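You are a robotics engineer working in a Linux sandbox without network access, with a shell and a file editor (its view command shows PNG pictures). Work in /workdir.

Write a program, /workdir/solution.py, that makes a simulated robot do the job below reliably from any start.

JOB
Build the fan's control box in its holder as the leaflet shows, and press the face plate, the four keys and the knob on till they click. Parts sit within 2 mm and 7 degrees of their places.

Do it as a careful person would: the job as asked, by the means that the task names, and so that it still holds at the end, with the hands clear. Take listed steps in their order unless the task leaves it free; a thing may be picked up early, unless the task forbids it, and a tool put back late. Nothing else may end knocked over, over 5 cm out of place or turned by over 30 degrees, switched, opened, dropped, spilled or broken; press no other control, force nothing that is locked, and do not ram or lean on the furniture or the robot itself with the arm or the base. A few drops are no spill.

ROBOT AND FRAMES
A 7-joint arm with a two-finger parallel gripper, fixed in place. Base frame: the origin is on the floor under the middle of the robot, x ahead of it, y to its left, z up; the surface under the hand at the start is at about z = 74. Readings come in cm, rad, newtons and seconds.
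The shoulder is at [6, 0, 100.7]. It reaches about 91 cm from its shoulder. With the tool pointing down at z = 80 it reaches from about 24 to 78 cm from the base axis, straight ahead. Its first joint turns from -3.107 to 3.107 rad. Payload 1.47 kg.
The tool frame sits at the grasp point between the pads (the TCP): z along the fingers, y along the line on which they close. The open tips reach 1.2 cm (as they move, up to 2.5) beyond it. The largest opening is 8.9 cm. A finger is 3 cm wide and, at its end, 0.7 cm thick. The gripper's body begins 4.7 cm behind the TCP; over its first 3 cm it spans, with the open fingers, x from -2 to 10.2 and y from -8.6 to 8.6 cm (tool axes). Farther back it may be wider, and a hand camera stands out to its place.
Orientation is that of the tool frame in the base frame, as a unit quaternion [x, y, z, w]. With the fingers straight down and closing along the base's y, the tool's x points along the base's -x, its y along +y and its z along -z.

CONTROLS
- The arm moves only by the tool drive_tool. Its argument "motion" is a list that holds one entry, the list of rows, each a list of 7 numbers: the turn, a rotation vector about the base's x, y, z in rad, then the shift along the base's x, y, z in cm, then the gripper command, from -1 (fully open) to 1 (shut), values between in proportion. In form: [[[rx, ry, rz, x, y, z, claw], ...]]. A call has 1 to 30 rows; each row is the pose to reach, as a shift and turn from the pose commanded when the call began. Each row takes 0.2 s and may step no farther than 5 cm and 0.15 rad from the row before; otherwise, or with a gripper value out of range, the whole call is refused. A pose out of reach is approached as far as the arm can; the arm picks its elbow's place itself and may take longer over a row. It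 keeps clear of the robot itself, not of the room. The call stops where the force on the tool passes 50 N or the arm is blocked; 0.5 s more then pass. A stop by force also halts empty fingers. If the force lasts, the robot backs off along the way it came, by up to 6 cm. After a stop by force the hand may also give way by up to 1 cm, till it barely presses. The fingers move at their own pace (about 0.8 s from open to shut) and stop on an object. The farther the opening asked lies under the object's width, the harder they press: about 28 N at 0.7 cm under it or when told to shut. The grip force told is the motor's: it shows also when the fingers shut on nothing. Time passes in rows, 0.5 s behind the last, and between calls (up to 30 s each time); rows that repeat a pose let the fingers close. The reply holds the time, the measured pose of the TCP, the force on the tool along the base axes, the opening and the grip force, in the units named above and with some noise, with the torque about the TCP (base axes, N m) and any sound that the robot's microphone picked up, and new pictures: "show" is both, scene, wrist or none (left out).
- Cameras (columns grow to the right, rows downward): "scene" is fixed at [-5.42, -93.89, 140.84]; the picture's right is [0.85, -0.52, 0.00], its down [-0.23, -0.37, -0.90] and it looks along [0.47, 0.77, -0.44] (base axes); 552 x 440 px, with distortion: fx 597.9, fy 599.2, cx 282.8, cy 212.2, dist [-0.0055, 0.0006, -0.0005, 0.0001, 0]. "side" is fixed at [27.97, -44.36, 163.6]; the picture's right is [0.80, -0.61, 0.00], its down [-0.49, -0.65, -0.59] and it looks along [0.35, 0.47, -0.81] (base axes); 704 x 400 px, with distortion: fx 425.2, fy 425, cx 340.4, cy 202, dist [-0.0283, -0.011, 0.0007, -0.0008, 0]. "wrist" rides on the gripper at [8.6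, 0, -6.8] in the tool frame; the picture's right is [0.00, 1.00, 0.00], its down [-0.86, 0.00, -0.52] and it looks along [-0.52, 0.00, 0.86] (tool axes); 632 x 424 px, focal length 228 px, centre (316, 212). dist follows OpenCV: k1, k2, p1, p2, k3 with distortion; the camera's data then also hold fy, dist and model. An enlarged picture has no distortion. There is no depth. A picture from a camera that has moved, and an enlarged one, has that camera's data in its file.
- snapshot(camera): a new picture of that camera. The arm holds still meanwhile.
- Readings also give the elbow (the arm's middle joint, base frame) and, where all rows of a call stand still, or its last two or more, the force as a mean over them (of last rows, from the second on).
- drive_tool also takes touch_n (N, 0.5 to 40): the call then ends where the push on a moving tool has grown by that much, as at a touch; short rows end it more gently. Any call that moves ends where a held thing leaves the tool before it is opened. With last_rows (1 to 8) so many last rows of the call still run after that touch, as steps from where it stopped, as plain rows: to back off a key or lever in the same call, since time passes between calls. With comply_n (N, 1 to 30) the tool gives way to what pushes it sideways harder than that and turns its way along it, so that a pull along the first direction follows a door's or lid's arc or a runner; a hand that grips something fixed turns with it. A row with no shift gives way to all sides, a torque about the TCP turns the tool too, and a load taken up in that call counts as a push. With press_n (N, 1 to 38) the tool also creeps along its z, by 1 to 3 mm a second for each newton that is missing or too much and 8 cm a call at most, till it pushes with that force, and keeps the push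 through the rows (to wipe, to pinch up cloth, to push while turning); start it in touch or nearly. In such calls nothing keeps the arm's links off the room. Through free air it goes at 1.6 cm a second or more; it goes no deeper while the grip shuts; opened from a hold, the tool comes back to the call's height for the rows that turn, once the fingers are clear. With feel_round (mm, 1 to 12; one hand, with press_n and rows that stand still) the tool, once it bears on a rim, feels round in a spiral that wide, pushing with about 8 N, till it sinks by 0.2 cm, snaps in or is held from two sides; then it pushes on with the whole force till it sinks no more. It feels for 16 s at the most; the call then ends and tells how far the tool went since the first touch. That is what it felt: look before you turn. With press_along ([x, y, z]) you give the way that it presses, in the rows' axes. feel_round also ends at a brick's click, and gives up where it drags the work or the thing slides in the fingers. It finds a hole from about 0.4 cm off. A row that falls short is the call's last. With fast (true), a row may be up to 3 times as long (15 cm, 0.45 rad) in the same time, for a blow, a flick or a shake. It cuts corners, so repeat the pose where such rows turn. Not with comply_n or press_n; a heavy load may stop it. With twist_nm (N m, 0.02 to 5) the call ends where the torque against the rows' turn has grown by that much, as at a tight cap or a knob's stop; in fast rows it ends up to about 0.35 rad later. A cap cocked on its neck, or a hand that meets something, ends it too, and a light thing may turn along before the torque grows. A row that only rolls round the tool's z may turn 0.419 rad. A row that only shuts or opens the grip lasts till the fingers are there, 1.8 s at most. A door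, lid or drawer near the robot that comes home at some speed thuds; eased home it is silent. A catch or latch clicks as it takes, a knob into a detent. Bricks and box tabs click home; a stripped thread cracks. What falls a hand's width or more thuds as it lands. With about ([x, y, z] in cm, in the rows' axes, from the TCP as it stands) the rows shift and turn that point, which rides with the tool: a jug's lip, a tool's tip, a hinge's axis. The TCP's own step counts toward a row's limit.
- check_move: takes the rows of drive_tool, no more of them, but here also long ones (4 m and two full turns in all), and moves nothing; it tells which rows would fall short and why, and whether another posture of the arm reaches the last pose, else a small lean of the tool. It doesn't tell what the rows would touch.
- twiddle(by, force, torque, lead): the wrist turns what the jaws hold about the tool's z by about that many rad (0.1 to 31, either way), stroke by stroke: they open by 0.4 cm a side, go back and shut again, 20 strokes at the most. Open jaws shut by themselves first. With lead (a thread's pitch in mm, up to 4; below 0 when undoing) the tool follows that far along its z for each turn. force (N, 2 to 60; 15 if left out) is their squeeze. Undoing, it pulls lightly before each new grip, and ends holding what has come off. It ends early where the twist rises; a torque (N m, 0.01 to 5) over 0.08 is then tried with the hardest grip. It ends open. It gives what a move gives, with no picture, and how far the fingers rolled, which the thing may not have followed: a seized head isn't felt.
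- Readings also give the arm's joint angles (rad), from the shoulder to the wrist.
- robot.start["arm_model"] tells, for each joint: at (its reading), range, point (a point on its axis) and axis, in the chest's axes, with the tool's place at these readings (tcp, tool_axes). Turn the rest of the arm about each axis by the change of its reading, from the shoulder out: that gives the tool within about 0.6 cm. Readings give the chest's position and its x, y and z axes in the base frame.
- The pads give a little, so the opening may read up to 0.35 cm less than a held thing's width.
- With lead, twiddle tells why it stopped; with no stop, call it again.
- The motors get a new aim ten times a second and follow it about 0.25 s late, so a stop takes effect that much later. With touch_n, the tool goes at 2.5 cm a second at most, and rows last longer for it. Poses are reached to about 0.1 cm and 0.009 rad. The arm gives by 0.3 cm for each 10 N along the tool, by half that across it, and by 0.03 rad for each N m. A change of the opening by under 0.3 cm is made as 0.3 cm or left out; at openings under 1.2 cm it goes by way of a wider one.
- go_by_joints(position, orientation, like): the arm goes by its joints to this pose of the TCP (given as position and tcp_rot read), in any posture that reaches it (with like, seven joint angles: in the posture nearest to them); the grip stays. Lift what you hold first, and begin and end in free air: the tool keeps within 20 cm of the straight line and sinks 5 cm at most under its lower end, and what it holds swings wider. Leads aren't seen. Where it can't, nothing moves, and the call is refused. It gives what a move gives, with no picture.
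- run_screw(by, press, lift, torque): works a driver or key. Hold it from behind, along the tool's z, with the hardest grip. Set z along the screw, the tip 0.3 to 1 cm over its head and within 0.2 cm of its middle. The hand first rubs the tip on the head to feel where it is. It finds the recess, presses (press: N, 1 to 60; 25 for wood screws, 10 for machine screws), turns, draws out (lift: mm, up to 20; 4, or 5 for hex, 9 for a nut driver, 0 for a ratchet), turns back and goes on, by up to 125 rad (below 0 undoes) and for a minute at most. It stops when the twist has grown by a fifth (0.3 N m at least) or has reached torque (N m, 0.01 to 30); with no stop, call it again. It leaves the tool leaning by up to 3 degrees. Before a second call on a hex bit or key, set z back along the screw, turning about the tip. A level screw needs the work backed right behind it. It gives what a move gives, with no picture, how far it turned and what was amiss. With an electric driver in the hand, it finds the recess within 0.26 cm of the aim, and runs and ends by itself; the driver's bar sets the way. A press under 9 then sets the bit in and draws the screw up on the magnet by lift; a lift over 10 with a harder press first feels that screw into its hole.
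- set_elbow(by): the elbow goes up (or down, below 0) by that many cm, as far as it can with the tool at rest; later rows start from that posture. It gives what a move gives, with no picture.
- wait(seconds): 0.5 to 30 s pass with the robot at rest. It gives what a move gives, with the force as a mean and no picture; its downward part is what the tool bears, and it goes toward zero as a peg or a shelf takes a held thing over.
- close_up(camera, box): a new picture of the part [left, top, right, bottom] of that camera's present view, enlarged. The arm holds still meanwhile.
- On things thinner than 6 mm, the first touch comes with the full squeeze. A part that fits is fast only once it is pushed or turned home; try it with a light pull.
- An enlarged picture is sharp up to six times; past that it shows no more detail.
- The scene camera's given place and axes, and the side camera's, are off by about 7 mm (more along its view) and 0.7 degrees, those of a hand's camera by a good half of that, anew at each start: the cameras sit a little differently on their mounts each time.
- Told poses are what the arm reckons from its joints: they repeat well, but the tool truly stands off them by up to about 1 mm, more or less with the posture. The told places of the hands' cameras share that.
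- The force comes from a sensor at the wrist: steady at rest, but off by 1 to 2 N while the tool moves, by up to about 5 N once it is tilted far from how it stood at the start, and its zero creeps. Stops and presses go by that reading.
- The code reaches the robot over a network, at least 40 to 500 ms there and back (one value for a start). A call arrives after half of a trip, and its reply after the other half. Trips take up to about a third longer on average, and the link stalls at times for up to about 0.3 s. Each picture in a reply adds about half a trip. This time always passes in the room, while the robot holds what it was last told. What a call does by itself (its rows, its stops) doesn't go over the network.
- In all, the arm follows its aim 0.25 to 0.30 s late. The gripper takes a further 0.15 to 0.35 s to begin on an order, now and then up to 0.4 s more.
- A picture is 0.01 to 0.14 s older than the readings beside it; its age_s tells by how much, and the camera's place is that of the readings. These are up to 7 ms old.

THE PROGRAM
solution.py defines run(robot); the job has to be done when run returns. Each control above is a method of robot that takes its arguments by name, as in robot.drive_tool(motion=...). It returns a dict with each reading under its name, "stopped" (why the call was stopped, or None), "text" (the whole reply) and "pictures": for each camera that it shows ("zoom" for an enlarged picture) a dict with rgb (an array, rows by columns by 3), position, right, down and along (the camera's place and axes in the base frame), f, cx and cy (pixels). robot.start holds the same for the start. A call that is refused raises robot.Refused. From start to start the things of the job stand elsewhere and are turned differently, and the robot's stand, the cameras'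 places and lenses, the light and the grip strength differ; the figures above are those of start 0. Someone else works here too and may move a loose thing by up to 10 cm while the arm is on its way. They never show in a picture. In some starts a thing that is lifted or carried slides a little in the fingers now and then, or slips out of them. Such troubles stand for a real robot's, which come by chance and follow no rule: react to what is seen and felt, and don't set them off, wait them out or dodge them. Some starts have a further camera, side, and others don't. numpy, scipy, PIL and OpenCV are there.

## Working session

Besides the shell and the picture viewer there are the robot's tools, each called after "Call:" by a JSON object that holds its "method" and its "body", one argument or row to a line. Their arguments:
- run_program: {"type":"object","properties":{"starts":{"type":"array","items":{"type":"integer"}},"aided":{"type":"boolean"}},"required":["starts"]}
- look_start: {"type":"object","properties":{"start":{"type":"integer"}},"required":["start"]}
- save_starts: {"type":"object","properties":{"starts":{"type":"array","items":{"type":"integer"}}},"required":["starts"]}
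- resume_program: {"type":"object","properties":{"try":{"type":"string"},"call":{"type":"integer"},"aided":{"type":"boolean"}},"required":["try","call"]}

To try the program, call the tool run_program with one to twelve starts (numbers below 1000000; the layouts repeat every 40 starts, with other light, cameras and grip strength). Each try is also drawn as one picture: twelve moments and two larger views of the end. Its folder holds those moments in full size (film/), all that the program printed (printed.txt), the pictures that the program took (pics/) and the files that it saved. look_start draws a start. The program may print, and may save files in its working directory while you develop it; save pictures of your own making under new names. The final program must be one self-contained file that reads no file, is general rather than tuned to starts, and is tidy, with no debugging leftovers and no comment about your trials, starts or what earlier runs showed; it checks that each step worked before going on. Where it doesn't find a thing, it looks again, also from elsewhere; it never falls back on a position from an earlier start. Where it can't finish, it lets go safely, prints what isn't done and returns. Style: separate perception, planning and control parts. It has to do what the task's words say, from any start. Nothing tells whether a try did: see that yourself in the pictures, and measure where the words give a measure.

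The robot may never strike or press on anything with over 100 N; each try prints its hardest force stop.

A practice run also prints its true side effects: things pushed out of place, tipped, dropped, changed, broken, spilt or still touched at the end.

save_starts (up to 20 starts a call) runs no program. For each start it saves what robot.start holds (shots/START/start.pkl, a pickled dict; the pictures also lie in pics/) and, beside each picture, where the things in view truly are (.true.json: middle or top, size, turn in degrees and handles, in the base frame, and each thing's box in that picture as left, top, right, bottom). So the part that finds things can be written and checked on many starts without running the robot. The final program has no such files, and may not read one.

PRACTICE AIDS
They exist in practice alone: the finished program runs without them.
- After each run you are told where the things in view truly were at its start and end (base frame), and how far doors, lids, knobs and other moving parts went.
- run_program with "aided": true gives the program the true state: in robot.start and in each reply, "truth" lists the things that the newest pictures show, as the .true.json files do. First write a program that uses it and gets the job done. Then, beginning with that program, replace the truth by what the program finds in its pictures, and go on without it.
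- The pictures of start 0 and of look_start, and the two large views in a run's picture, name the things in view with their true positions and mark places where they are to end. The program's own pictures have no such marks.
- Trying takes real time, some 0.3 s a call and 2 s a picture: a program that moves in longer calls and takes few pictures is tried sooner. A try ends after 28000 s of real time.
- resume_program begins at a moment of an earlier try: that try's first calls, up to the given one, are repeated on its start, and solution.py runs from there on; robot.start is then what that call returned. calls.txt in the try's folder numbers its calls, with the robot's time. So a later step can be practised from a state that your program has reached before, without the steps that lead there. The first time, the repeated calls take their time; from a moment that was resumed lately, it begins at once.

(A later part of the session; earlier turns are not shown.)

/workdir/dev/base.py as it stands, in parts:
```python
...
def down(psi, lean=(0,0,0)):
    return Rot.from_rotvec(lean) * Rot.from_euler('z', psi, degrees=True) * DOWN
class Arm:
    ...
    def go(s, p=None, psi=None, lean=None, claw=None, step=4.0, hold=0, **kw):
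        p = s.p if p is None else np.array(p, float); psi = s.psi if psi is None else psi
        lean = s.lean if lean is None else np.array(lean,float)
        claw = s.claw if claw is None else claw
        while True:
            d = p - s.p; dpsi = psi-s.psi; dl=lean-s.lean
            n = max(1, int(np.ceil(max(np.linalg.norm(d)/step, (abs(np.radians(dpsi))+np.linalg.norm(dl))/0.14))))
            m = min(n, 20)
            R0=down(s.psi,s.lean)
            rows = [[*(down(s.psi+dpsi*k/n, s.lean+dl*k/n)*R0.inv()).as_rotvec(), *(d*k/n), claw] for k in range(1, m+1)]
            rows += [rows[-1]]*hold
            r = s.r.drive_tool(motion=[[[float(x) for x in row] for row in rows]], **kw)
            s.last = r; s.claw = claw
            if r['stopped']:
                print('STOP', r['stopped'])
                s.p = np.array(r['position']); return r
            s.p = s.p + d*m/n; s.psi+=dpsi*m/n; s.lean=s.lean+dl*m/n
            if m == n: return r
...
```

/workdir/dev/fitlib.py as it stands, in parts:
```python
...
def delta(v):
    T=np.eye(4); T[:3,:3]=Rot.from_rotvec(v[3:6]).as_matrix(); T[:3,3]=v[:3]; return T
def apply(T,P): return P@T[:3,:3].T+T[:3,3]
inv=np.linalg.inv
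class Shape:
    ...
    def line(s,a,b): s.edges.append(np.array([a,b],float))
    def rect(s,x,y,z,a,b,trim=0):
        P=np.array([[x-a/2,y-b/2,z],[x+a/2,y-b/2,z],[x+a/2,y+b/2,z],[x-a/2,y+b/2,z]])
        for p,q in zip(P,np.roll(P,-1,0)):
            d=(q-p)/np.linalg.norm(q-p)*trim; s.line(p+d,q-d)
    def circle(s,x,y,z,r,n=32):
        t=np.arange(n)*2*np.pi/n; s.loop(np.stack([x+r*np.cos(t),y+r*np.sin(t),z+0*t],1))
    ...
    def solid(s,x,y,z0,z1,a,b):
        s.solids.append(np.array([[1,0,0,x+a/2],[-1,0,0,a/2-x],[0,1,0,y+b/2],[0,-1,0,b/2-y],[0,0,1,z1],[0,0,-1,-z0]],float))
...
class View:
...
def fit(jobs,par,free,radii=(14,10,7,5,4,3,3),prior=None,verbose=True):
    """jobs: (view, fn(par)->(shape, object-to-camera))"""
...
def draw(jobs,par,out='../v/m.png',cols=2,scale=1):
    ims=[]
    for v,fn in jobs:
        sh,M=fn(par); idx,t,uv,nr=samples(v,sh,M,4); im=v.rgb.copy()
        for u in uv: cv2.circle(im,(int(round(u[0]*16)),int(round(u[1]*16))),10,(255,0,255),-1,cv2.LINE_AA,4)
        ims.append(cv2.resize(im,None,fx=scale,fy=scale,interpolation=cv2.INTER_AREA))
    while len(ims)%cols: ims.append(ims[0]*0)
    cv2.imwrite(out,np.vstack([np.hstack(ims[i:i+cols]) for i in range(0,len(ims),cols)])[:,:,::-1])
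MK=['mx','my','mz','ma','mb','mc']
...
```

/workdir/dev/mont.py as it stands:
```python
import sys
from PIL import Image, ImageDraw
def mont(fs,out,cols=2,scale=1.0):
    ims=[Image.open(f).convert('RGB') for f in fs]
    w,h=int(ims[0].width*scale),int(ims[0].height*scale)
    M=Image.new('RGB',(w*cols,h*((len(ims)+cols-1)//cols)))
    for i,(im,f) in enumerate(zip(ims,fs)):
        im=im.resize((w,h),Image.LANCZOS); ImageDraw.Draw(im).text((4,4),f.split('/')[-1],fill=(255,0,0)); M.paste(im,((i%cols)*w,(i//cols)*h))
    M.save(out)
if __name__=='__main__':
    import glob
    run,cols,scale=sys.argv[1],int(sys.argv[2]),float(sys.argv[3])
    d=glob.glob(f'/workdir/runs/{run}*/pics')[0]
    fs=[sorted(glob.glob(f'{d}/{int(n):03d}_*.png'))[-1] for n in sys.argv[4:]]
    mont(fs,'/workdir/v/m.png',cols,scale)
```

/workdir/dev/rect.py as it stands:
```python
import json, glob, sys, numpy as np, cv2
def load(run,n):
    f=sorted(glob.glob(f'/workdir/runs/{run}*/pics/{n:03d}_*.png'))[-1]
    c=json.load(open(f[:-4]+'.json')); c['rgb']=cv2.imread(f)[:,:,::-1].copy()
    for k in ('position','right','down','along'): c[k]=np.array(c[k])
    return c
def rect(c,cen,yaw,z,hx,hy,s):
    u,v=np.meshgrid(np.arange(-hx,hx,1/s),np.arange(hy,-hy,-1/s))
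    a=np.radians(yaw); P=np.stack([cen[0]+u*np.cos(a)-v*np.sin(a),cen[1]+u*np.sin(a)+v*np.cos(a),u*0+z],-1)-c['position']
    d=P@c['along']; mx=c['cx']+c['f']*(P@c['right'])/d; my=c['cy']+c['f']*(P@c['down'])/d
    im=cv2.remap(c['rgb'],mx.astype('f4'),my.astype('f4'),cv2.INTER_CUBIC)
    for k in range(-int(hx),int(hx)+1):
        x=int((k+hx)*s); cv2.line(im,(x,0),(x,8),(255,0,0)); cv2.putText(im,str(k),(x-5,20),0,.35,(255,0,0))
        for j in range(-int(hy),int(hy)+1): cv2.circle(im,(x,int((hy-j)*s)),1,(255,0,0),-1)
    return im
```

View /workdir/v/m.png

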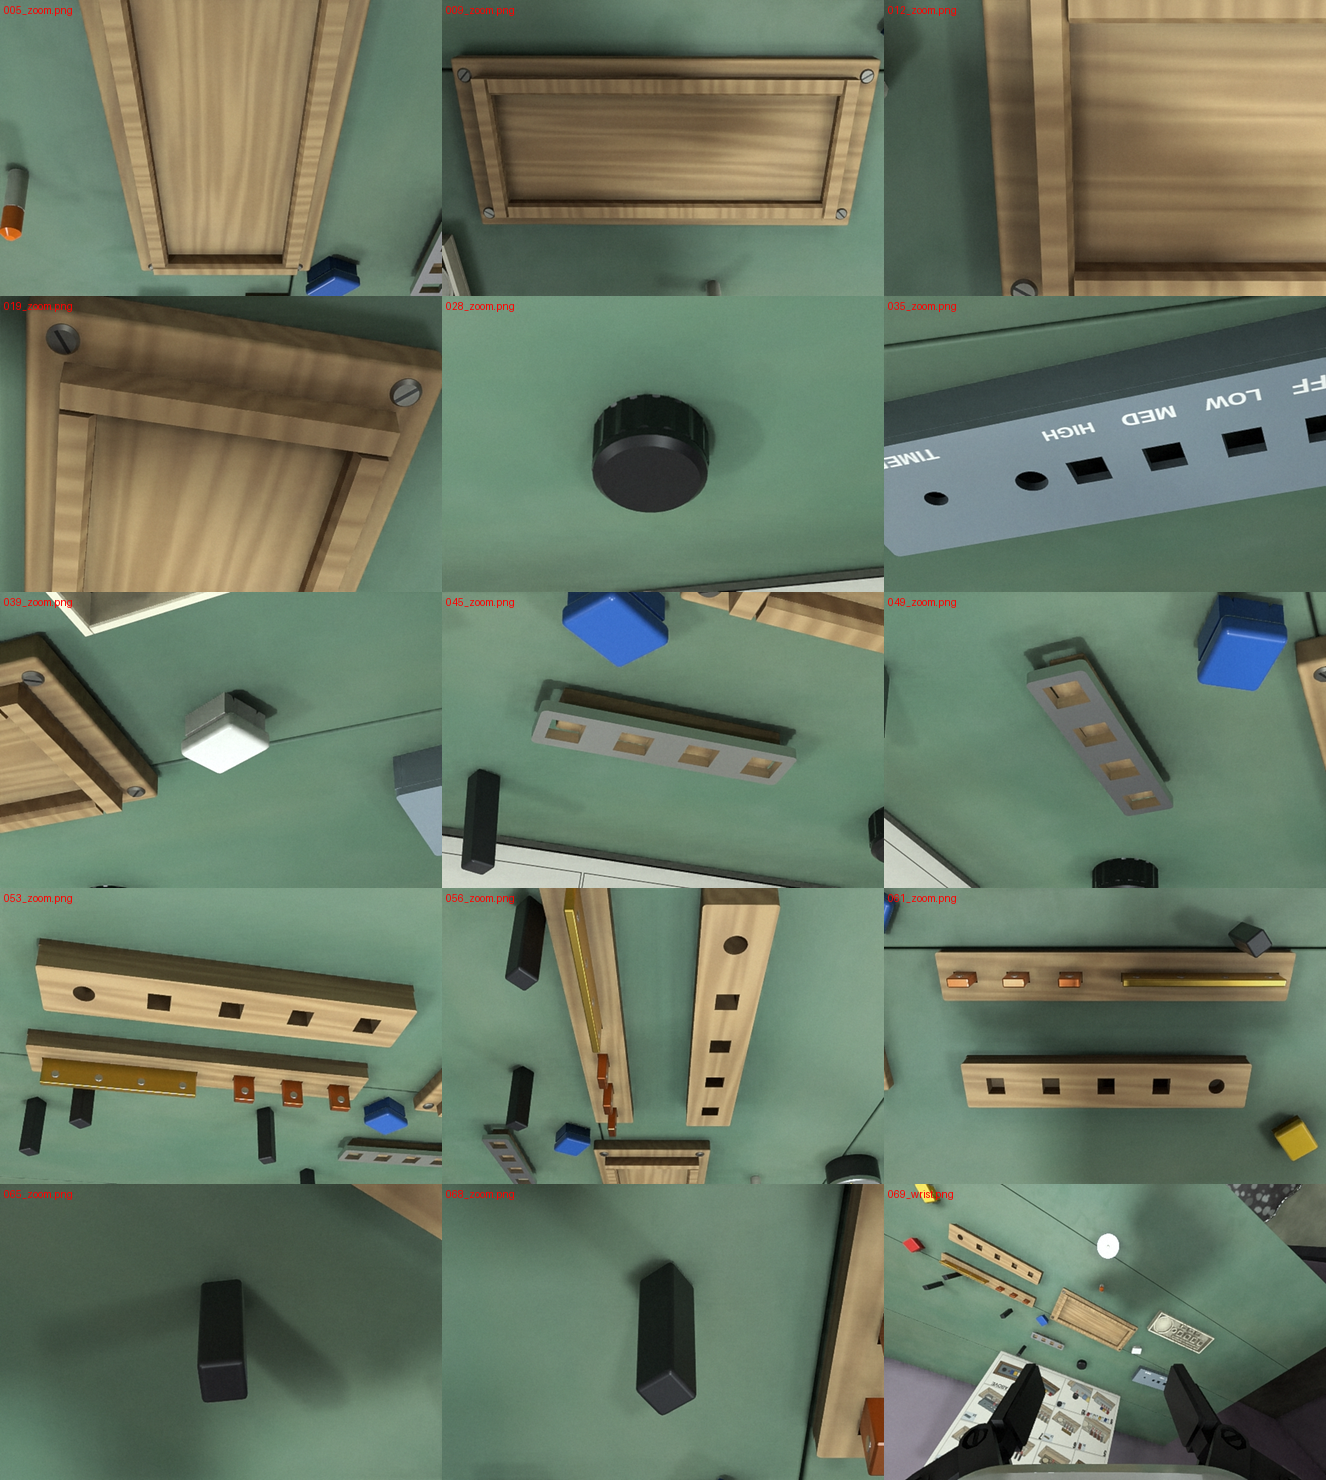

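```bash
cd /workdir/dev; cat > m5.py <<'E'
from m3 import *
par=pickle.load(open('case3.pkl','rb'))
par.update(h0=.8,h1=1.5,hc=.15,hcd=.2,L2=17.7,W2=5.9,L1=19.3,W1=7.5)
JH=[job('006',n,holder,'h') for n in (3,6,8,11)]+[job('007',n,holder,'h') for n in (5,9,12,16,19,25)]
JC=[job('006',n,case) for n in (13,14,15,18,19,20,22,23,24,27,28,29)]
hk=['hx','hy','h0','L0','W0','h1','L1','W1','L2','W2','hc','hcd','sx','sy','sr']
pr={k:.1 for k in par}; pr.update(mx=.4,my=.4,mz=.4,ma=.01,mb=.01,mc=.01)
par=fit(JH+JC,par,hk+MK+['x','y','yaw'],radii=(8,6,5,4,3,3),prior=pr)
par.update(roa=9.28,ria=8.87,rx=-3)
par=fit(JC,par,['roa','ria','rx','fl'],radii=(6,5,4,3,3),prior=pr)
pickle.dump(par,open('case4.pkl','wb'))
ALL=[(JH[8][0],lambda _:JH[8][1](par))]
M={k:par[k] for k in MK}
def ray(run,n,u,v):
    c=View(load(run,n)); T=c.T@delta(np.array([M[k] for k in MK])) if run!='002' else c.T
    return T[:3,3],T[:3,:3]@[(u-c.cx)/c.f,(v-c.cy)/c.f,1]
def onz(run,n,u,v,z):
    o,d=ray(run,n,u,v); return (o+d*(z-o[2])/d[2]).round(2)
def tri(*rs):
    A=sum(np.eye(3)-np.outer(d,d)/(d@d) for o,d in rs); b=sum((np.eye(3)-np.outer(d,d)/(d@d))@o for o,d in rs); return np.linalg.solve(A,b).round(1)
print('leaf bottom',onz('003',1,181,122,74.1),onz('003',1,474,122,74.1))
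print('leaf top',tri(ray('002',1,470,125),ray('003',2,100,409)),tri(ray('002',1,470,125),ray('002',2,535,200)), tri(ray('002',1,168,25),ray('003',1,446,301)))
k=onz('007',28,(650-442)/.7,(478-296)/.7,75.6); print('knob',k)
print('stemrack',[onz('007',61,(u-884)/.7,(v-888)/.7,75.6) for u,v in ((962,1063),(1251,1063),(1244,1107),(966,1107))])
print('rack',[onz('007',61,(u-884)/.7,(v-888)/.7,75.2) for u,v in ((935,953),(1295,953),(1287,1000),(942,1000))])
print('block',[onz('007',45,(u-442)/.7,(v-592)/.7,74) for u,v in ((562,688),(781,730))])
def run(name,shape,ids,init,fixed=(),radii=(12,8,6,4,3),xy=(20,14,10,6)):
    p=dict(M,z=74,**init); J=[job(r,n,shape) for r,n in ids]
    p=fit(J,p,['x','y'],radii=xy,verbose=False); print(name,end=': ')
    p=fit(J,p,[k for k in init if k not in fixed],radii=radii,prior={k:.2 for k in init})
    ALL.append((J[0][0],lambda _,fn=J[0][1],p=p:fn(p)))
def knob(p):
    s=Shape(); s.cyl(0,0,0,p['h0'],p['r']); s.circle(0,0,p['h1'],p['rt']); return s
run('knob',knob,[('007',28),('007',32),('006',76),('006',78)],dict(x=k[0],y=k[1],yaw=0,h0=1.45,r=1.5,h1=1.6,rt=1.33),('yaw',),radii=(16,12,8,6,4,3))
def plate(p):
    s=Shape(); s.box(0,0,p['z0'],p['h'],p['a'],p['b'],trim=.2,posts=False)
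    for i in range(4): s.rect(p['s0']+i*2.4,0,p['h'],p['ha'],p['hb'])
    s.circle(p['lx'],0,p['h'],p['lr']); s.circle(p['tx'],0,p['h'],p['tr']); return s
run('plate',plate,[('007',35)]+[('006',n) for n in (91,82,83,84,87,88,89,92,93)],dict(x=69.25,y=36.8,yaw=np.radians(-83),z0=0,h=1.65,a=17.6,b=5.8,s0=-6.6,ha=1.16,hb=1.16,lx=2.5,lr=.53,tx=5.8,tr=.38))
def latch(p):
    s=Shape(); s.box(0,0,p['z0'],p['z1'],p['a'],p['b'],trim=.2,posts=False)
    for i in range(4): s.rect((i-1.5)*p['pitch'],0,p['z1'],p['ha'],p['hb'])
    s.box(p['ox'],p['oy'],0,p['z0'],p['ba'],p['bb'])
    return s
run('latch',latch,[('007',45),('007',49),('006',70),('006',72)],dict(x=72.55,y=-.7,yaw=np.radians(-89),z0=.9,z1=1.2,a=9.2,b=2,pitch=2.4,ha=1.25,hb=1.16,ox=0,oy=0,ba=8,bb=1.2))
def rack(p):
    s=Shape(); s.box(p['ox'],0,0,p['h'],p['a'],p['b'])
    for i in range(3): s.box(-13.3+3*i,0,p['h'],p['ct'],p['ca'],p['cb'],bottom=False)
    s.box(0,0,p['h'],p['rt'],p['ra'],p['rb'],bottom=False); return s
run('rack',rack,[('007',n) for n in (53,56,61)]+[('006',n) for n in (55,51,52,53,56,57,60,61,62,64,65,66)],dict(x=63.55,y=-22.3,yaw=-np.pi/2,ox=-4.8,h=1.2,a=19.6,b=2.4,ct=2.7,ca=1.2,cb=.42,rt=2.7,ra=8.8,rb=.3))
def srack(p):
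    s=Shape(); s.box(0,0,0,p['h'],p['a'],p['b'])
    for i in range(4): s.rect(p['s0']+p['pitch']*i,0,p['h'],p['ha'],p['ha'])
    s.circle(p['s0']+p['pitch']*4,0,p['h'],p['r']); return s
run('srack',srack,[('007',n) for n in (53,56,61)]+[('006',n) for n in (55,51,60)],dict(x=56.5,y=-17,yaw=-np.pi/2,h=1.6,a=17.6,b=3,s0=-6.8,pitch=3.4,ha=1.1,r=.5))
def stem(p):
    s=Shape(); s.box(0,0,0,p['h'],p['a'],p['a']); return s
run('stem',stem,[('007',65),('007',68)],dict(x=68.9,y=-12.3,yaw=np.radians(-54),h=4,a=1))
def key(p):
    s=Shape(); s.box(0,0,0,p['h0'],p['a0'],p['b0']); s.box(0,0,p['h0'],p['h1'],p['a'],p['b'],trim=.2,posts=False); return s
run('key',key,[('007',39)],dict(x=62.6,y=22.6,yaw=np.radians(-154),h0=.8,a0=1.9,b0=1.9,h1=1.42,a=1.95,b=2.55))
draw(ALL,{},'../v/m2.png',3,.75)
E
time python3 m5.py
```

```text
inliers 0.76 med 0.39 hx=61.0649 hy=7.9757 h0=0.9284 L0=21.5591 W0=9.1412 h1=1.7599 L1=19.3424 W1=7.5196 L2=17.7341 W2=5.9299 hc=0.1437 hcd=0.2349 sx=10.2132 sy=3.8042 sr=0.3728 mx=0.0578 my=-0.0709 mz=-0.1439 ma=-0.0038 mb=-0.0031 mc=-0.0010 x=51.9083 y=29.6597 yaw=-1.5032
inliers 0.74 med 0.42 roa=9.2642 ria=8.8403 rx=-3.0171 fl=0.3570
leaf bottom [ 83.98 -11.8   74.1 ] [83.82 30.69 74.1 ]
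leaf top [ 97.8 -11.3 100.2] [ 98.7 -12.4 100.4] [97.2 30.3 99.8]
knob [75.88 11.55 75.6 ]
stemrack [array([58.61, -8.1 , 75.6 ]), array([ 58.62, -25.9 ,  75.6 ]), array([ 55.61, -25.95,  75.6 ]), array([55.6 , -7.85, 75.6 ])]
rack [array([64.83, -7.55, 75.2 ]), array([ 64.83, -27.39,  75.2 ]), array([ 62.3 , -27.48,  75.2 ]), array([62.31, -7.45, 75.2 ])]
block [array([72.  , -4.63, 74.  ]), array([71.75,  3.38, 74.  ])]
knob: inliers 0.55 med 0.63 x=76.0681 y=11.4983 h0=1.2997 r=1.5564 h1=1.5052 rt=1.3546
plate: inliers 0.61 med 0.48 x=69.2579 y=36.8028 yaw=-1.4531 z0=0.0216 h=1.7100 a=17.5408 b=5.8123 s0=-6.5809 ha=1.1464 hb=1.1453 lx=2.5106 lr=0.5095 tx=5.8030 tr=0.3765
latch: inliers 0.61 med 0.23 x=72.5912 y=-0.6392 yaw=-1.5513 z0=0.8079 z1=1.2196 a=9.1689 b=2.0292 pitch=2.4073 ha=1.2350 hb=1.1707 ox=-0.0722 oy=-0.0573(±0.01) ba=7.9513(±0.02) bb=1.1002(±0.03)
rack: inliers 0.84 med 0.30 x=63.5441 y=-22.3423 yaw=-1.5711 ox=-4.8139 h=1.0765 a=19.9981 b=2.6148 ct=2.6518 ca=1.1654 cb=0.4087 rt=2.6340 ra=8.8108 rb=0.2902
srack: inliers 0.34 med 0.93 x=56.5902 y=-17.0226 yaw=-1.5712 h=1.5731 a=17.9870(±0.01) b=2.9398 s0=-6.9882(±0.01) pitch=3.4979 ha=1.0780 r=0.3114(±0.02)
stem: inliers 0.64 med 0.32 x=68.8922 y=-12.3262 yaw=-1.0239 h=3.9850 a=0.9384
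key: inliers 0.86 med 0.15 x=62.6154(±0.02) y=22.6254 yaw=-2.6890 h0=0.8949(±0.02) a0=1.9359(±0.03) b0=2.0018(±0.02) h1=1.3947(±0.01) a=2.0304(±0.01) b=2.6084(±0.02)
real	0m15.661s
user	0m15.763s
sys	0m0.528s
```

View /workdir/v/m2.png

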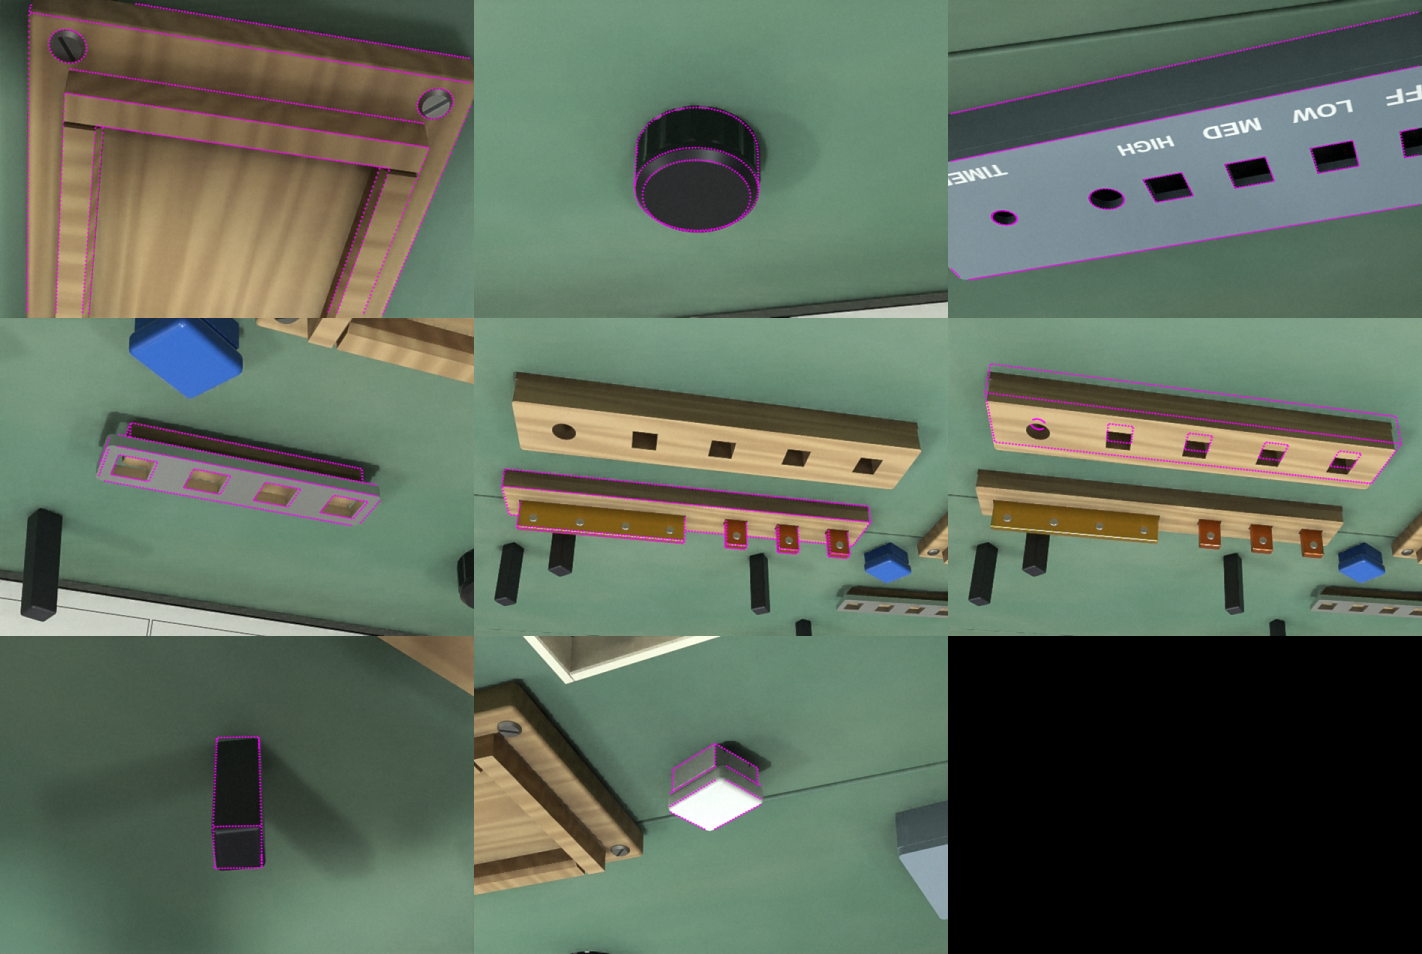

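```bash
cd /workdir
cd dev; cat > m6.py <<'E'
from fitlib import *
import pickle
A=[]
for s in range(20):
    st=pickle.load(open(f'../shots/{s}/start.pkl','rb')); c=st['pictures']['wrist']; R=Rot.from_quat(st['tcp_rot']).inv()
    A.append([*R.apply(c['position']-st['position']),*R.apply(c['along']),*R.apply(c['right'])])
print(np.mean(A,0).round(4))
CAM=np.eye(4); CAM[:3,:3]=np.array([[0,1,0],[-.8563,0,-.5164],[-.5164,0,.8563]]).T; CAM[:3,3]=8.62,0,-6.76
M={k:v for k,v in pickle.load(open('case4.pkl','rb')).items() if k in MK}
ids=dict(zip((5,8,11,13,17,19,22,25),zip((8.89,7.07,5.28,3.61,2.2,1.29,.61,0),(1.2,1.82,2.22,2.44,2.5,2.5,2.49,2.46))))
def fingers(p,n):
    s=Shape(); g=p[f'g{n}']/2; z=p[f't{n}']; w=p['w']; c=p['c']
    for k in (-1,1):
        y0,y1,y2,y3=[k*(g+t)+p['oy'] for t in (0,p['pad'],p['t'],p['tb'])]
        s.line([w-c,y1,z],[w-c,y2,z]); s.line([w,y2,z-.5],[w,y2,z-3.6]); s.line([w,y1,z-.5],[w,y1,z-3.6]); s.line([w-p['pi'],y0,z-.5],[w-p['pi'],y0,z-3.4])
        s.line([w-.4,y0,z-p['pi']],[-w+.4,y0,z-p['pi']]); s.line([-w+p['pi'],y0,z-.5],[-w+p['pi'],y0,z-3.0])
        s.line([p['wb'],y2,z-p['zb']],[p['wb'],y3,z-p['zb']]); s.line([p['wb'],y3,z-p['zb']],[p['wb'],y3,z-3.4])
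        s.solid(0,(y1+y2)/2,z-4,z-c,2*w,abs(y2-y1))
    return s
def fj(n):
    v=View(load('008',n)); return v,lambda p:(fingers(p,n),inv(CAM@delta(np.array([p[k] for k in MK]))))
J=[fj(n) for n in ids]
p=dict(M,w=1.5,c=.1,pad=.15,t=.55,tb=1.15,pi=.1,wb=1.0,zb=1.1,oy=0)
for n,(g,t) in ids.items(): p[f'g{n}']=g; p[f't{n}']=t
p=fit(J,p,['oy','w','c','pad','t','tb','pi','wb','zb'],radii=(14,10,8,6,4),prior={k:.2 for k in p})
p=fit(J,p,[k for k in p if k not in MK],radii=(6,4,3),prior={k:.02 if k[-1].isdigit() else .1 for k in p})
draw([J[i] for i in (0,2,3,5,6,7)],p,'../v/m2.png',3,.8)
im=cv2.imread('../v/m2.png'); cv2.imwrite('../v/m2.png',(255*(im/255)**.6).astype('u1'))
E
python3 m6.py
```

```text
[ 8.6449e+00 -1.0000e-03 -6.7363e+00 -5.1720e-01  1.0000e-04  8.5590e-01
  6.0000e-04  1.0000e+00  2.0000e-04]
inliers 0.81 med 0.30 oy=-0.0073 w=1.5922 c=0.2106(±0.01) pad=0.1962 t=0.6950 tb=1.3899 pi=0.1305 wb=0.7841 zb=0.9733(±0.01)
inliers 0.82 med 0.18 w=1.5908 c=0.2155(±0.01) pad=0.1985 t=0.6957 tb=1.3904 pi=0.1314 wb=0.7838 zb=0.9747(±0.02) oy=-0.0077 g5=8.8790 t5=1.2151(±0.01) g8=7.0824 t8=1.8304(±0.01) g11=5.2896 t11=2.2271(±0.01) g13=3.5978 t13=2.4391(±0.01) g17=2.1994 t17=2.4992(±0.02) g19=1.2989 t19=2.4959(±0.02) g22=0.6044 t22=2.4848(±0.02) g25=0.0006 t25=2.4617(±0.02)
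```

View /workdir/v/m2.png

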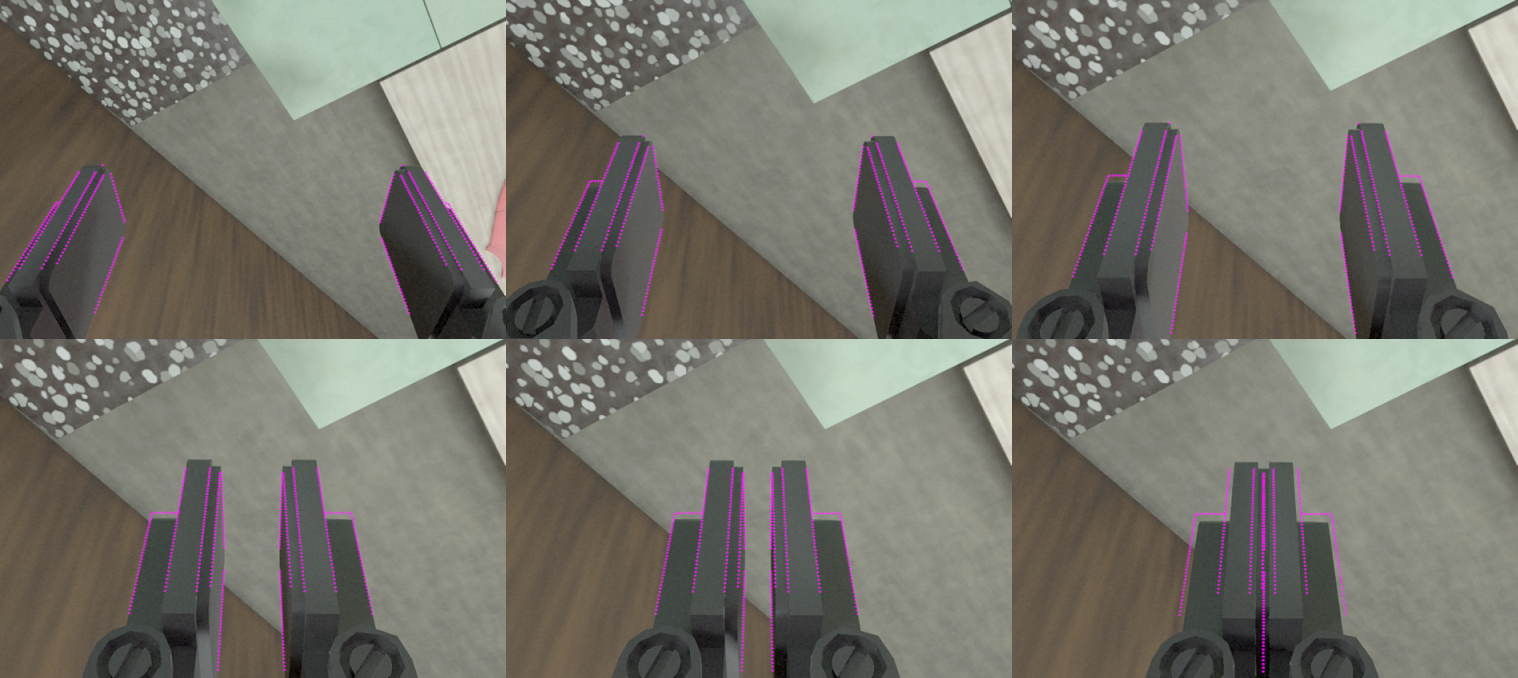

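```bash
cd /workdir
cat dev/base.py - > solution.py <<'E'
def run(robot):
    a = Arm(robot)
    for r,azs in ((42,(-42,-10,22,54)),(68,(52,30,8,-14,-36))):
        for az in azs:
            psi=180+az; u=np.array([np.cos(np.radians(az)),np.sin(np.radians(az)),0])
            lean=np.cross(u,[0,0,1])*np.radians(31)
            p=np.array([6,0,102])+r*u-down(psi,lean).apply([8.64,0,-6.74])
            q=a.go(p,psi,lean,claw=.85,show='wrist')
    tr=[t for t in robot.start['truth'] if 'rail' in t['name']][0]['centre']
    if abs(robot.start['position'][0]-39.37)<.1:
        # finger profile against the holder's end (rim top 75.77, board top 75.0) and the stem rack
        a.go([50,-15,85],90,[0,0,0],claw=.7)
        for h in (.7,1.0,1.2,1.45):
            a.go([52.5,-15,82]); a.go([52.5,-15,75.6+2.5-h])
            r=a.go([55.5,-15,a.p[2]],step=.1,touch_n=2.5)
            print('y-side',h,round(55.55-r['position'][0]-r['finger_gap']/2,2),r['force'],r['position']); a.go([52.5,-15,a.p[2]])
        a.go([52.5,-15,82],180)
        for h in (.3,.7,1.45):
            a.go([52.5,-15,82]); a.go([52.5,-15,75.6+2.5-h])
            r=a.go([55.5,-15,a.p[2]],step=.1,touch_n=2.5)
            print('x-side',h,round(55.55-r['position'][0],2),r['force'],r['position']); a.go([52.5,-15,a.p[2]])
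E
sed -i "s/print('STOP', r\['stopped'\])/pass/" solution.py
```

```text
(no output)
```

Call:
{"method": "run_program", "body": {
  "starts": [0,2,4,5],
  "aided": true
}}

```text
start 0: the program ran to its end; ended at 77 s after 40 calls; force stops 0; side effects: none; picture: runs/009_start0/film.png
truly, at the start (base frame, cm): cream switch case middle [51.8, 29.6, 74.8], turned -86.0 degrees; black key stem middle [78.7, -6.0, 76.0], turned -19.0 degrees; black key stem middle [68.9, -12.3, 76.0], turned -54.0 degrees; black key stem middle [65.6, -24.5, 76.0], turned 41.0 degrees; black key stem middle [70.2, -28.1, 76.0], turned 124.0 degrees; orange pilot lamp middle [51.6, 4.9, 75.7], turned 81.0 degrees; steel latch bar middle [72.5, -0.7, 75.1], turned -89.0 degrees; copper speed contact middle [63.5, -9.0, 75.5], turned -90.0 degrees; copper speed contact middle [63.5, -12.0, 75.5], turned -90.0 degrees; copper speed contact middle [63.5, -15.0, 75.5], turned -90.0 degrees; brass contact rail middle [63.5, -22.3, 75.5], turned -90.0 degrees; clockwork timer middle [43.8, 1.9, 76.1], turned 119.0 degrees; grey face plate middle [69.2, 36.8, 74.8], turned -83.0 degrees; red push key middle [63.6, -32.7, 74.7], turned -129.0 degrees; white push key middle [62.6, 22.6, 74.7], turned -154.0 degrees; yellow push key middle [52.8, -30.1, 74.7], turned -52.0 degrees
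truly, at the end (base frame, cm): cream switch case middle [51.8, 29.6, 74.8], turned -86.0 degrees; black key stem middle [78.7, -6.0, 76.0], turned -19.0 degrees; black key stem middle [68.9, -12.3, 76.0], turned -54.0 degrees; black key stem middle [65.6, -24.5, 76.0], turned 41.0 degrees; black key stem middle [70.2, -28.1, 76.0], turned 124.0 degrees; orange pilot lamp middle [51.6, 4.9, 75.7], turned 81.0 degrees; steel latch bar middle [72.5, -0.7, 75.1], turned -89.0 degrees; copper speed contact middle [63.5, -9.0, 75.5], turned -90.0 degrees; copper speed contact middle [63.5, -12.0, 75.5], turned -90.0 degrees; copper speed contact middle [63.5, -15.0, 75.5], turned -90.0 degrees; brass contact rail middle [63.5, -22.3, 75.5], turned -90.0 degrees; clockwork timer middle [43.8, 1.9, 76.1], turned 119.0 degrees; grey face plate middle [69.2, 36.8, 74.8], turned -83.0 degrees; red push key middle [63.6, -32.7, 74.7], turned -129.0 degrees; white push key middle [62.6, 22.6, 74.7], turned -154.0 degrees; yellow push key middle [52.8, -30.1, 74.7], turned -52.0 degrees
y-side 0.7 0.83 [-1.2, 0.1, 0.2] [54.03, -14.98, 77.39]
y-side 1.0 1.42 [-2.3, 0.3, 0.2] [53.46, -15.05, 77.06]
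y-side 1.2 1.43 [-0.8, -0.1, 0.1] [53.43, -14.95, 76.91]
y-side 1.45 1.42 [-1.5, 0.1, 0.1] [53.44, -15.06, 76.65]
x-side 0.3 1.54 [-0.9, 0.0, 0.3] [54.01, -14.97, 77.91]
x-side 0.7 1.54 [-0.7, 0.1, -0.4] [54.01, -15.04, 77.36]
x-side 1.45 1.52 [-1.1, 0.7, 0.1] [54.03, -14.97, 76.56]

start 2: the program ran to its end; ended at 28 s after 10 calls; force stops 0; side effects: none; picture: runs/009_start2/film.png
truly, at the start (base frame, cm): cream switch case middle [45.7, 29.5, 74.8], turned -172.0 degrees; black key stem middle [66.5, 27.5, 76.0], turned 46.0 degrees; black key stem middle [54.1, -19.2, 76.0], turned 97.0 degrees; black key stem middle [66.3, 11.3, 76.0], turned -113.0 degrees; black key stem middle [46.6, 4.7, 76.0], turned -166.0 degrees; orange pilot lamp middle [64.5, -2.5, 75.7], turned -135.0 degrees; steel latch bar middle [73.2, 8.0, 74.2], turned -98.0 degrees; copper speed contact middle [58.5, -4.0, 75.5], turned -90.0 degrees; copper speed contact middle [58.5, -7.0, 75.5], turned -90.0 degrees; copper speed contact middle [58.5, -10.0, 75.5], turned -90.0 degrees; brass contact rail middle [58.5, -17.3, 75.5], turned -90.0 degrees; clockwork timer middle [41.0, 3.1, 76.1], turned -32.0 degrees; grey face plate middle [60.1, 47.9, 74.8], turned 92.0 degrees; red push key middle [49.0, 0.4, 74.7], turned 76.0 degrees; white push key middle [64.1, -14.3, 74.7], turned 20.0 degrees; yellow push key middle [55.2, -26.7, 74.7], turned -60.0 degrees
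truly, at the end (base frame, cm): cream switch case middle [45.7, 29.5, 74.8], turned -172.0 degrees; black key stem middle [66.5, 27.5, 76.0], turned 46.0 degrees; black key stem middle [54.1, -19.2, 76.0], turned 97.0 degrees; black key stem middle [66.3, 11.3, 76.0], turned -113.0 degrees; black key stem middle [46.6, 4.7, 76.0], turned -166.0 degrees; orange pilot lamp middle [64.5, -2.5, 75.7], turned -135.0 degrees; steel latch bar middle [73.2, 8.0, 74.2], turned -98.0 degrees; copper speed contact middle [58.5, -4.0, 75.5], turned -90.0 degrees; copper speed contact middle [58.5, -7.0, 75.5], turned -90.0 degrees; copper speed contact middle [58.5, -10.0, 75.5], turned -90.0 degrees; brass contact rail middle [58.5, -17.3, 75.5], turned -90.0 degrees; clockwork timer middle [41.0, 3.1, 76.1], turned -32.0 degrees; grey face plate middle [60.1, 47.9, 74.8], turned 92.0 degrees; red push key middle [49.0, 0.4, 74.7], turned 76.0 degrees; white push key middle [64.1, -14.3, 74.7], turned 20.0 degrees; yellow push key middle [55.2, -26.7, 74.7], turned -60.0 degrees

start 4: the program ran to its end; ended at 24 s after 10 calls; force stops 0; side effects: none; picture: runs/009_start4/film.png
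truly, at the start (base frame, cm): cream switch case middle [46.9, 25.2, 74.8], turned -92.0 degrees; black key stem middle [76.7, 4.5, 76.0], turned -165.0 degrees; black key stem middle [77.9, -6.2, 76.0], turned -180.0 degrees; black key stem middle [49.4, -38.7, 76.0], turned -160.0 degrees; black key stem middle [68.4, 9.2, 76.0], turned 176.0 degrees; orange pilot lamp middle [79.2, -15.1, 75.7], turned 94.0 degrees; steel latch bar middle [70.4, -2.4, 74.2], turned -84.0 degrees; copper speed contact middle [63.5, -19.0, 75.5], turned -90.0 degrees; copper speed contact middle [63.5, -22.0, 75.5], turned -90.0 degrees; copper speed contact middle [63.5, -25.0, 75.5], turned -90.0 degrees; brass contact rail middle [63.5, -32.3, 75.5], turned -90.0 degrees; clockwork timer middle [53.1, -3.5, 76.1], turned -7.0 degrees; grey face plate middle [65.5, 31.1, 74.8], turned -145.0 degrees; red push key middle [71.9, -18.8, 74.7], turned -97.0 degrees; white push key middle [55.1, -11.6, 74.8], turned 101.0 degrees; yellow push key middle [73.0, -29.4, 74.7], turned 54.0 degrees
truly, at the end (base frame, cm): cream switch case middle [46.9, 25.2, 74.8], turned -92.0 degrees; black key stem middle [76.7, 4.5, 76.0], turned -165.0 degrees; black key stem middle [77.9, -6.2, 76.0], turned -180.0 degrees; black key stem middle [49.4, -38.7, 76.0], turned -160.0 degrees; black key stem middle [68.4, 9.2, 76.0], turned 176.0 degrees; orange pilot lamp middle [79.2, -15.1, 75.7], turned 94.0 degrees; steel latch bar middle [70.4, -2.4, 74.2], turned -84.0 degrees; copper speed contact middle [63.5, -19.0, 75.5], turned -90.0 degrees; copper speed contact middle [63.5, -22.0, 75.5], turned -90.0 degrees; copper speed contact middle [63.5, -25.0, 75.5], turned -90.0 degrees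; brass contact rail middle [63.5, -32.3, 75.5], turned -90.0 degrees; clockwork timer middle [53.1, -3.5, 76.1], turned -7.0 degrees; grey face plate middle [65.5, 31.1, 74.8], turned -145.0 degrees; red push key middle [71.9, -18.8, 74.7], turned -97.0 degrees; white push key middle [55.1, -11.6, 74.8], turned 101.0 degrees; yellow push key middle [73.0, -29.4, 74.7], turned 54.0 degrees

start 5: the program ran to its end; ended at 27 s after 10 calls; force stops 0; side effects: none; picture: runs/009_start5/film.png
truly, at the start (base frame, cm): cream switch case middle [50.3, 27.9, 74.8], turned 11.0 degrees; black key stem middle [47.2, -21.0, 76.0], turned 136.0 degrees; black key stem middle [53.1, -2.2, 76.0], turned -109.0 degrees; black key stem middle [75.1, 8.4, 76.0], turned 111.0 degrees; black key stem middle [50.3, -8.3, 76.0], turned 145.0 degrees; orange pilot lamp middle [78.4, -25.6, 75.7], turned -102.0 degrees; steel latch bar middle [69.3, -2.0, 74.2], turned -87.0 degrees; copper speed contact middle [63.5, -9.0, 75.5], turned -90.0 degrees; copper speed contact middle [63.5, -12.0, 75.5], turned -90.0 degrees; copper speed contact middle [63.5, -15.0, 75.5], turned -90.0 degrees; brass contact rail middle [63.5, -22.3, 75.5], turned -90.0 degrees; clockwork timer middle [70.3, 20.0, 76.1], turned 179.0 degrees; grey face plate middle [69.4, 38.1, 74.8], turned 115.0 degrees; red push key middle [69.9, -13.8, 74.7], turned 47.0 degrees; white push key middle [77.0, 4.4, 74.7], turned -61.0 degrees; yellow push key middle [68.8, -24.9, 74.7], turned -96.0 degrees
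truly, at the end (base frame, cm): cream switch case middle [50.3, 27.9, 74.8], turned 11.0 degrees; black key stem middle [47.2, -21.0, 76.0], turned 136.0 degrees; black key stem middle [53.1, -2.2, 76.0], turned -109.0 degrees; black key stem middle [75.1, 8.4, 76.0], turned 111.0 degrees; black key stem middle [50.3, -8.3, 76.0], turned 145.0 degrees; orange pilot lamp middle [78.4, -25.6, 75.7], turned -102.0 degrees; steel latch bar middle [69.3, -2.0, 74.2], turned -87.0 degrees; copper speed contact middle [63.5, -9.0, 75.5], turned -90.0 degrees; copper speed contact middle [63.5, -12.0, 75.5], turned -90.0 degrees; copper speed contact middle [63.5, -15.0, 75.5], turned -90.0 degrees; brass contact rail middle [63.5, -22.3, 75.5], turned -90.0 degrees; clockwork timer middle [70.3, 20.0, 76.1], turned 179.0 degrees; grey face plate middle [69.4, 38.1, 74.8], turned 115.0 degrees; red push key middle [69.9, -13.8, 74.7], turned 47.0 degrees; white push key middle [77.0, 4.4, 74.7], turned -61.0 degrees; yellow push key middle [68.8, -24.9, 74.7], turned -96.0 degrees
```

```bash
cd /workdir
python3 - <<'E'
import sys,glob; sys.path.insert(0,'dev')
from mont import mont
f=lambda s:sorted(glob.glob(f'runs/009_start{s}/pics/*wrist.png'))[1:]
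mont([f(2)[1],f(2)[7],f(4)[6],f(5)[7]],'v/m.png',2,1)
E
```

```text
(no output)
```

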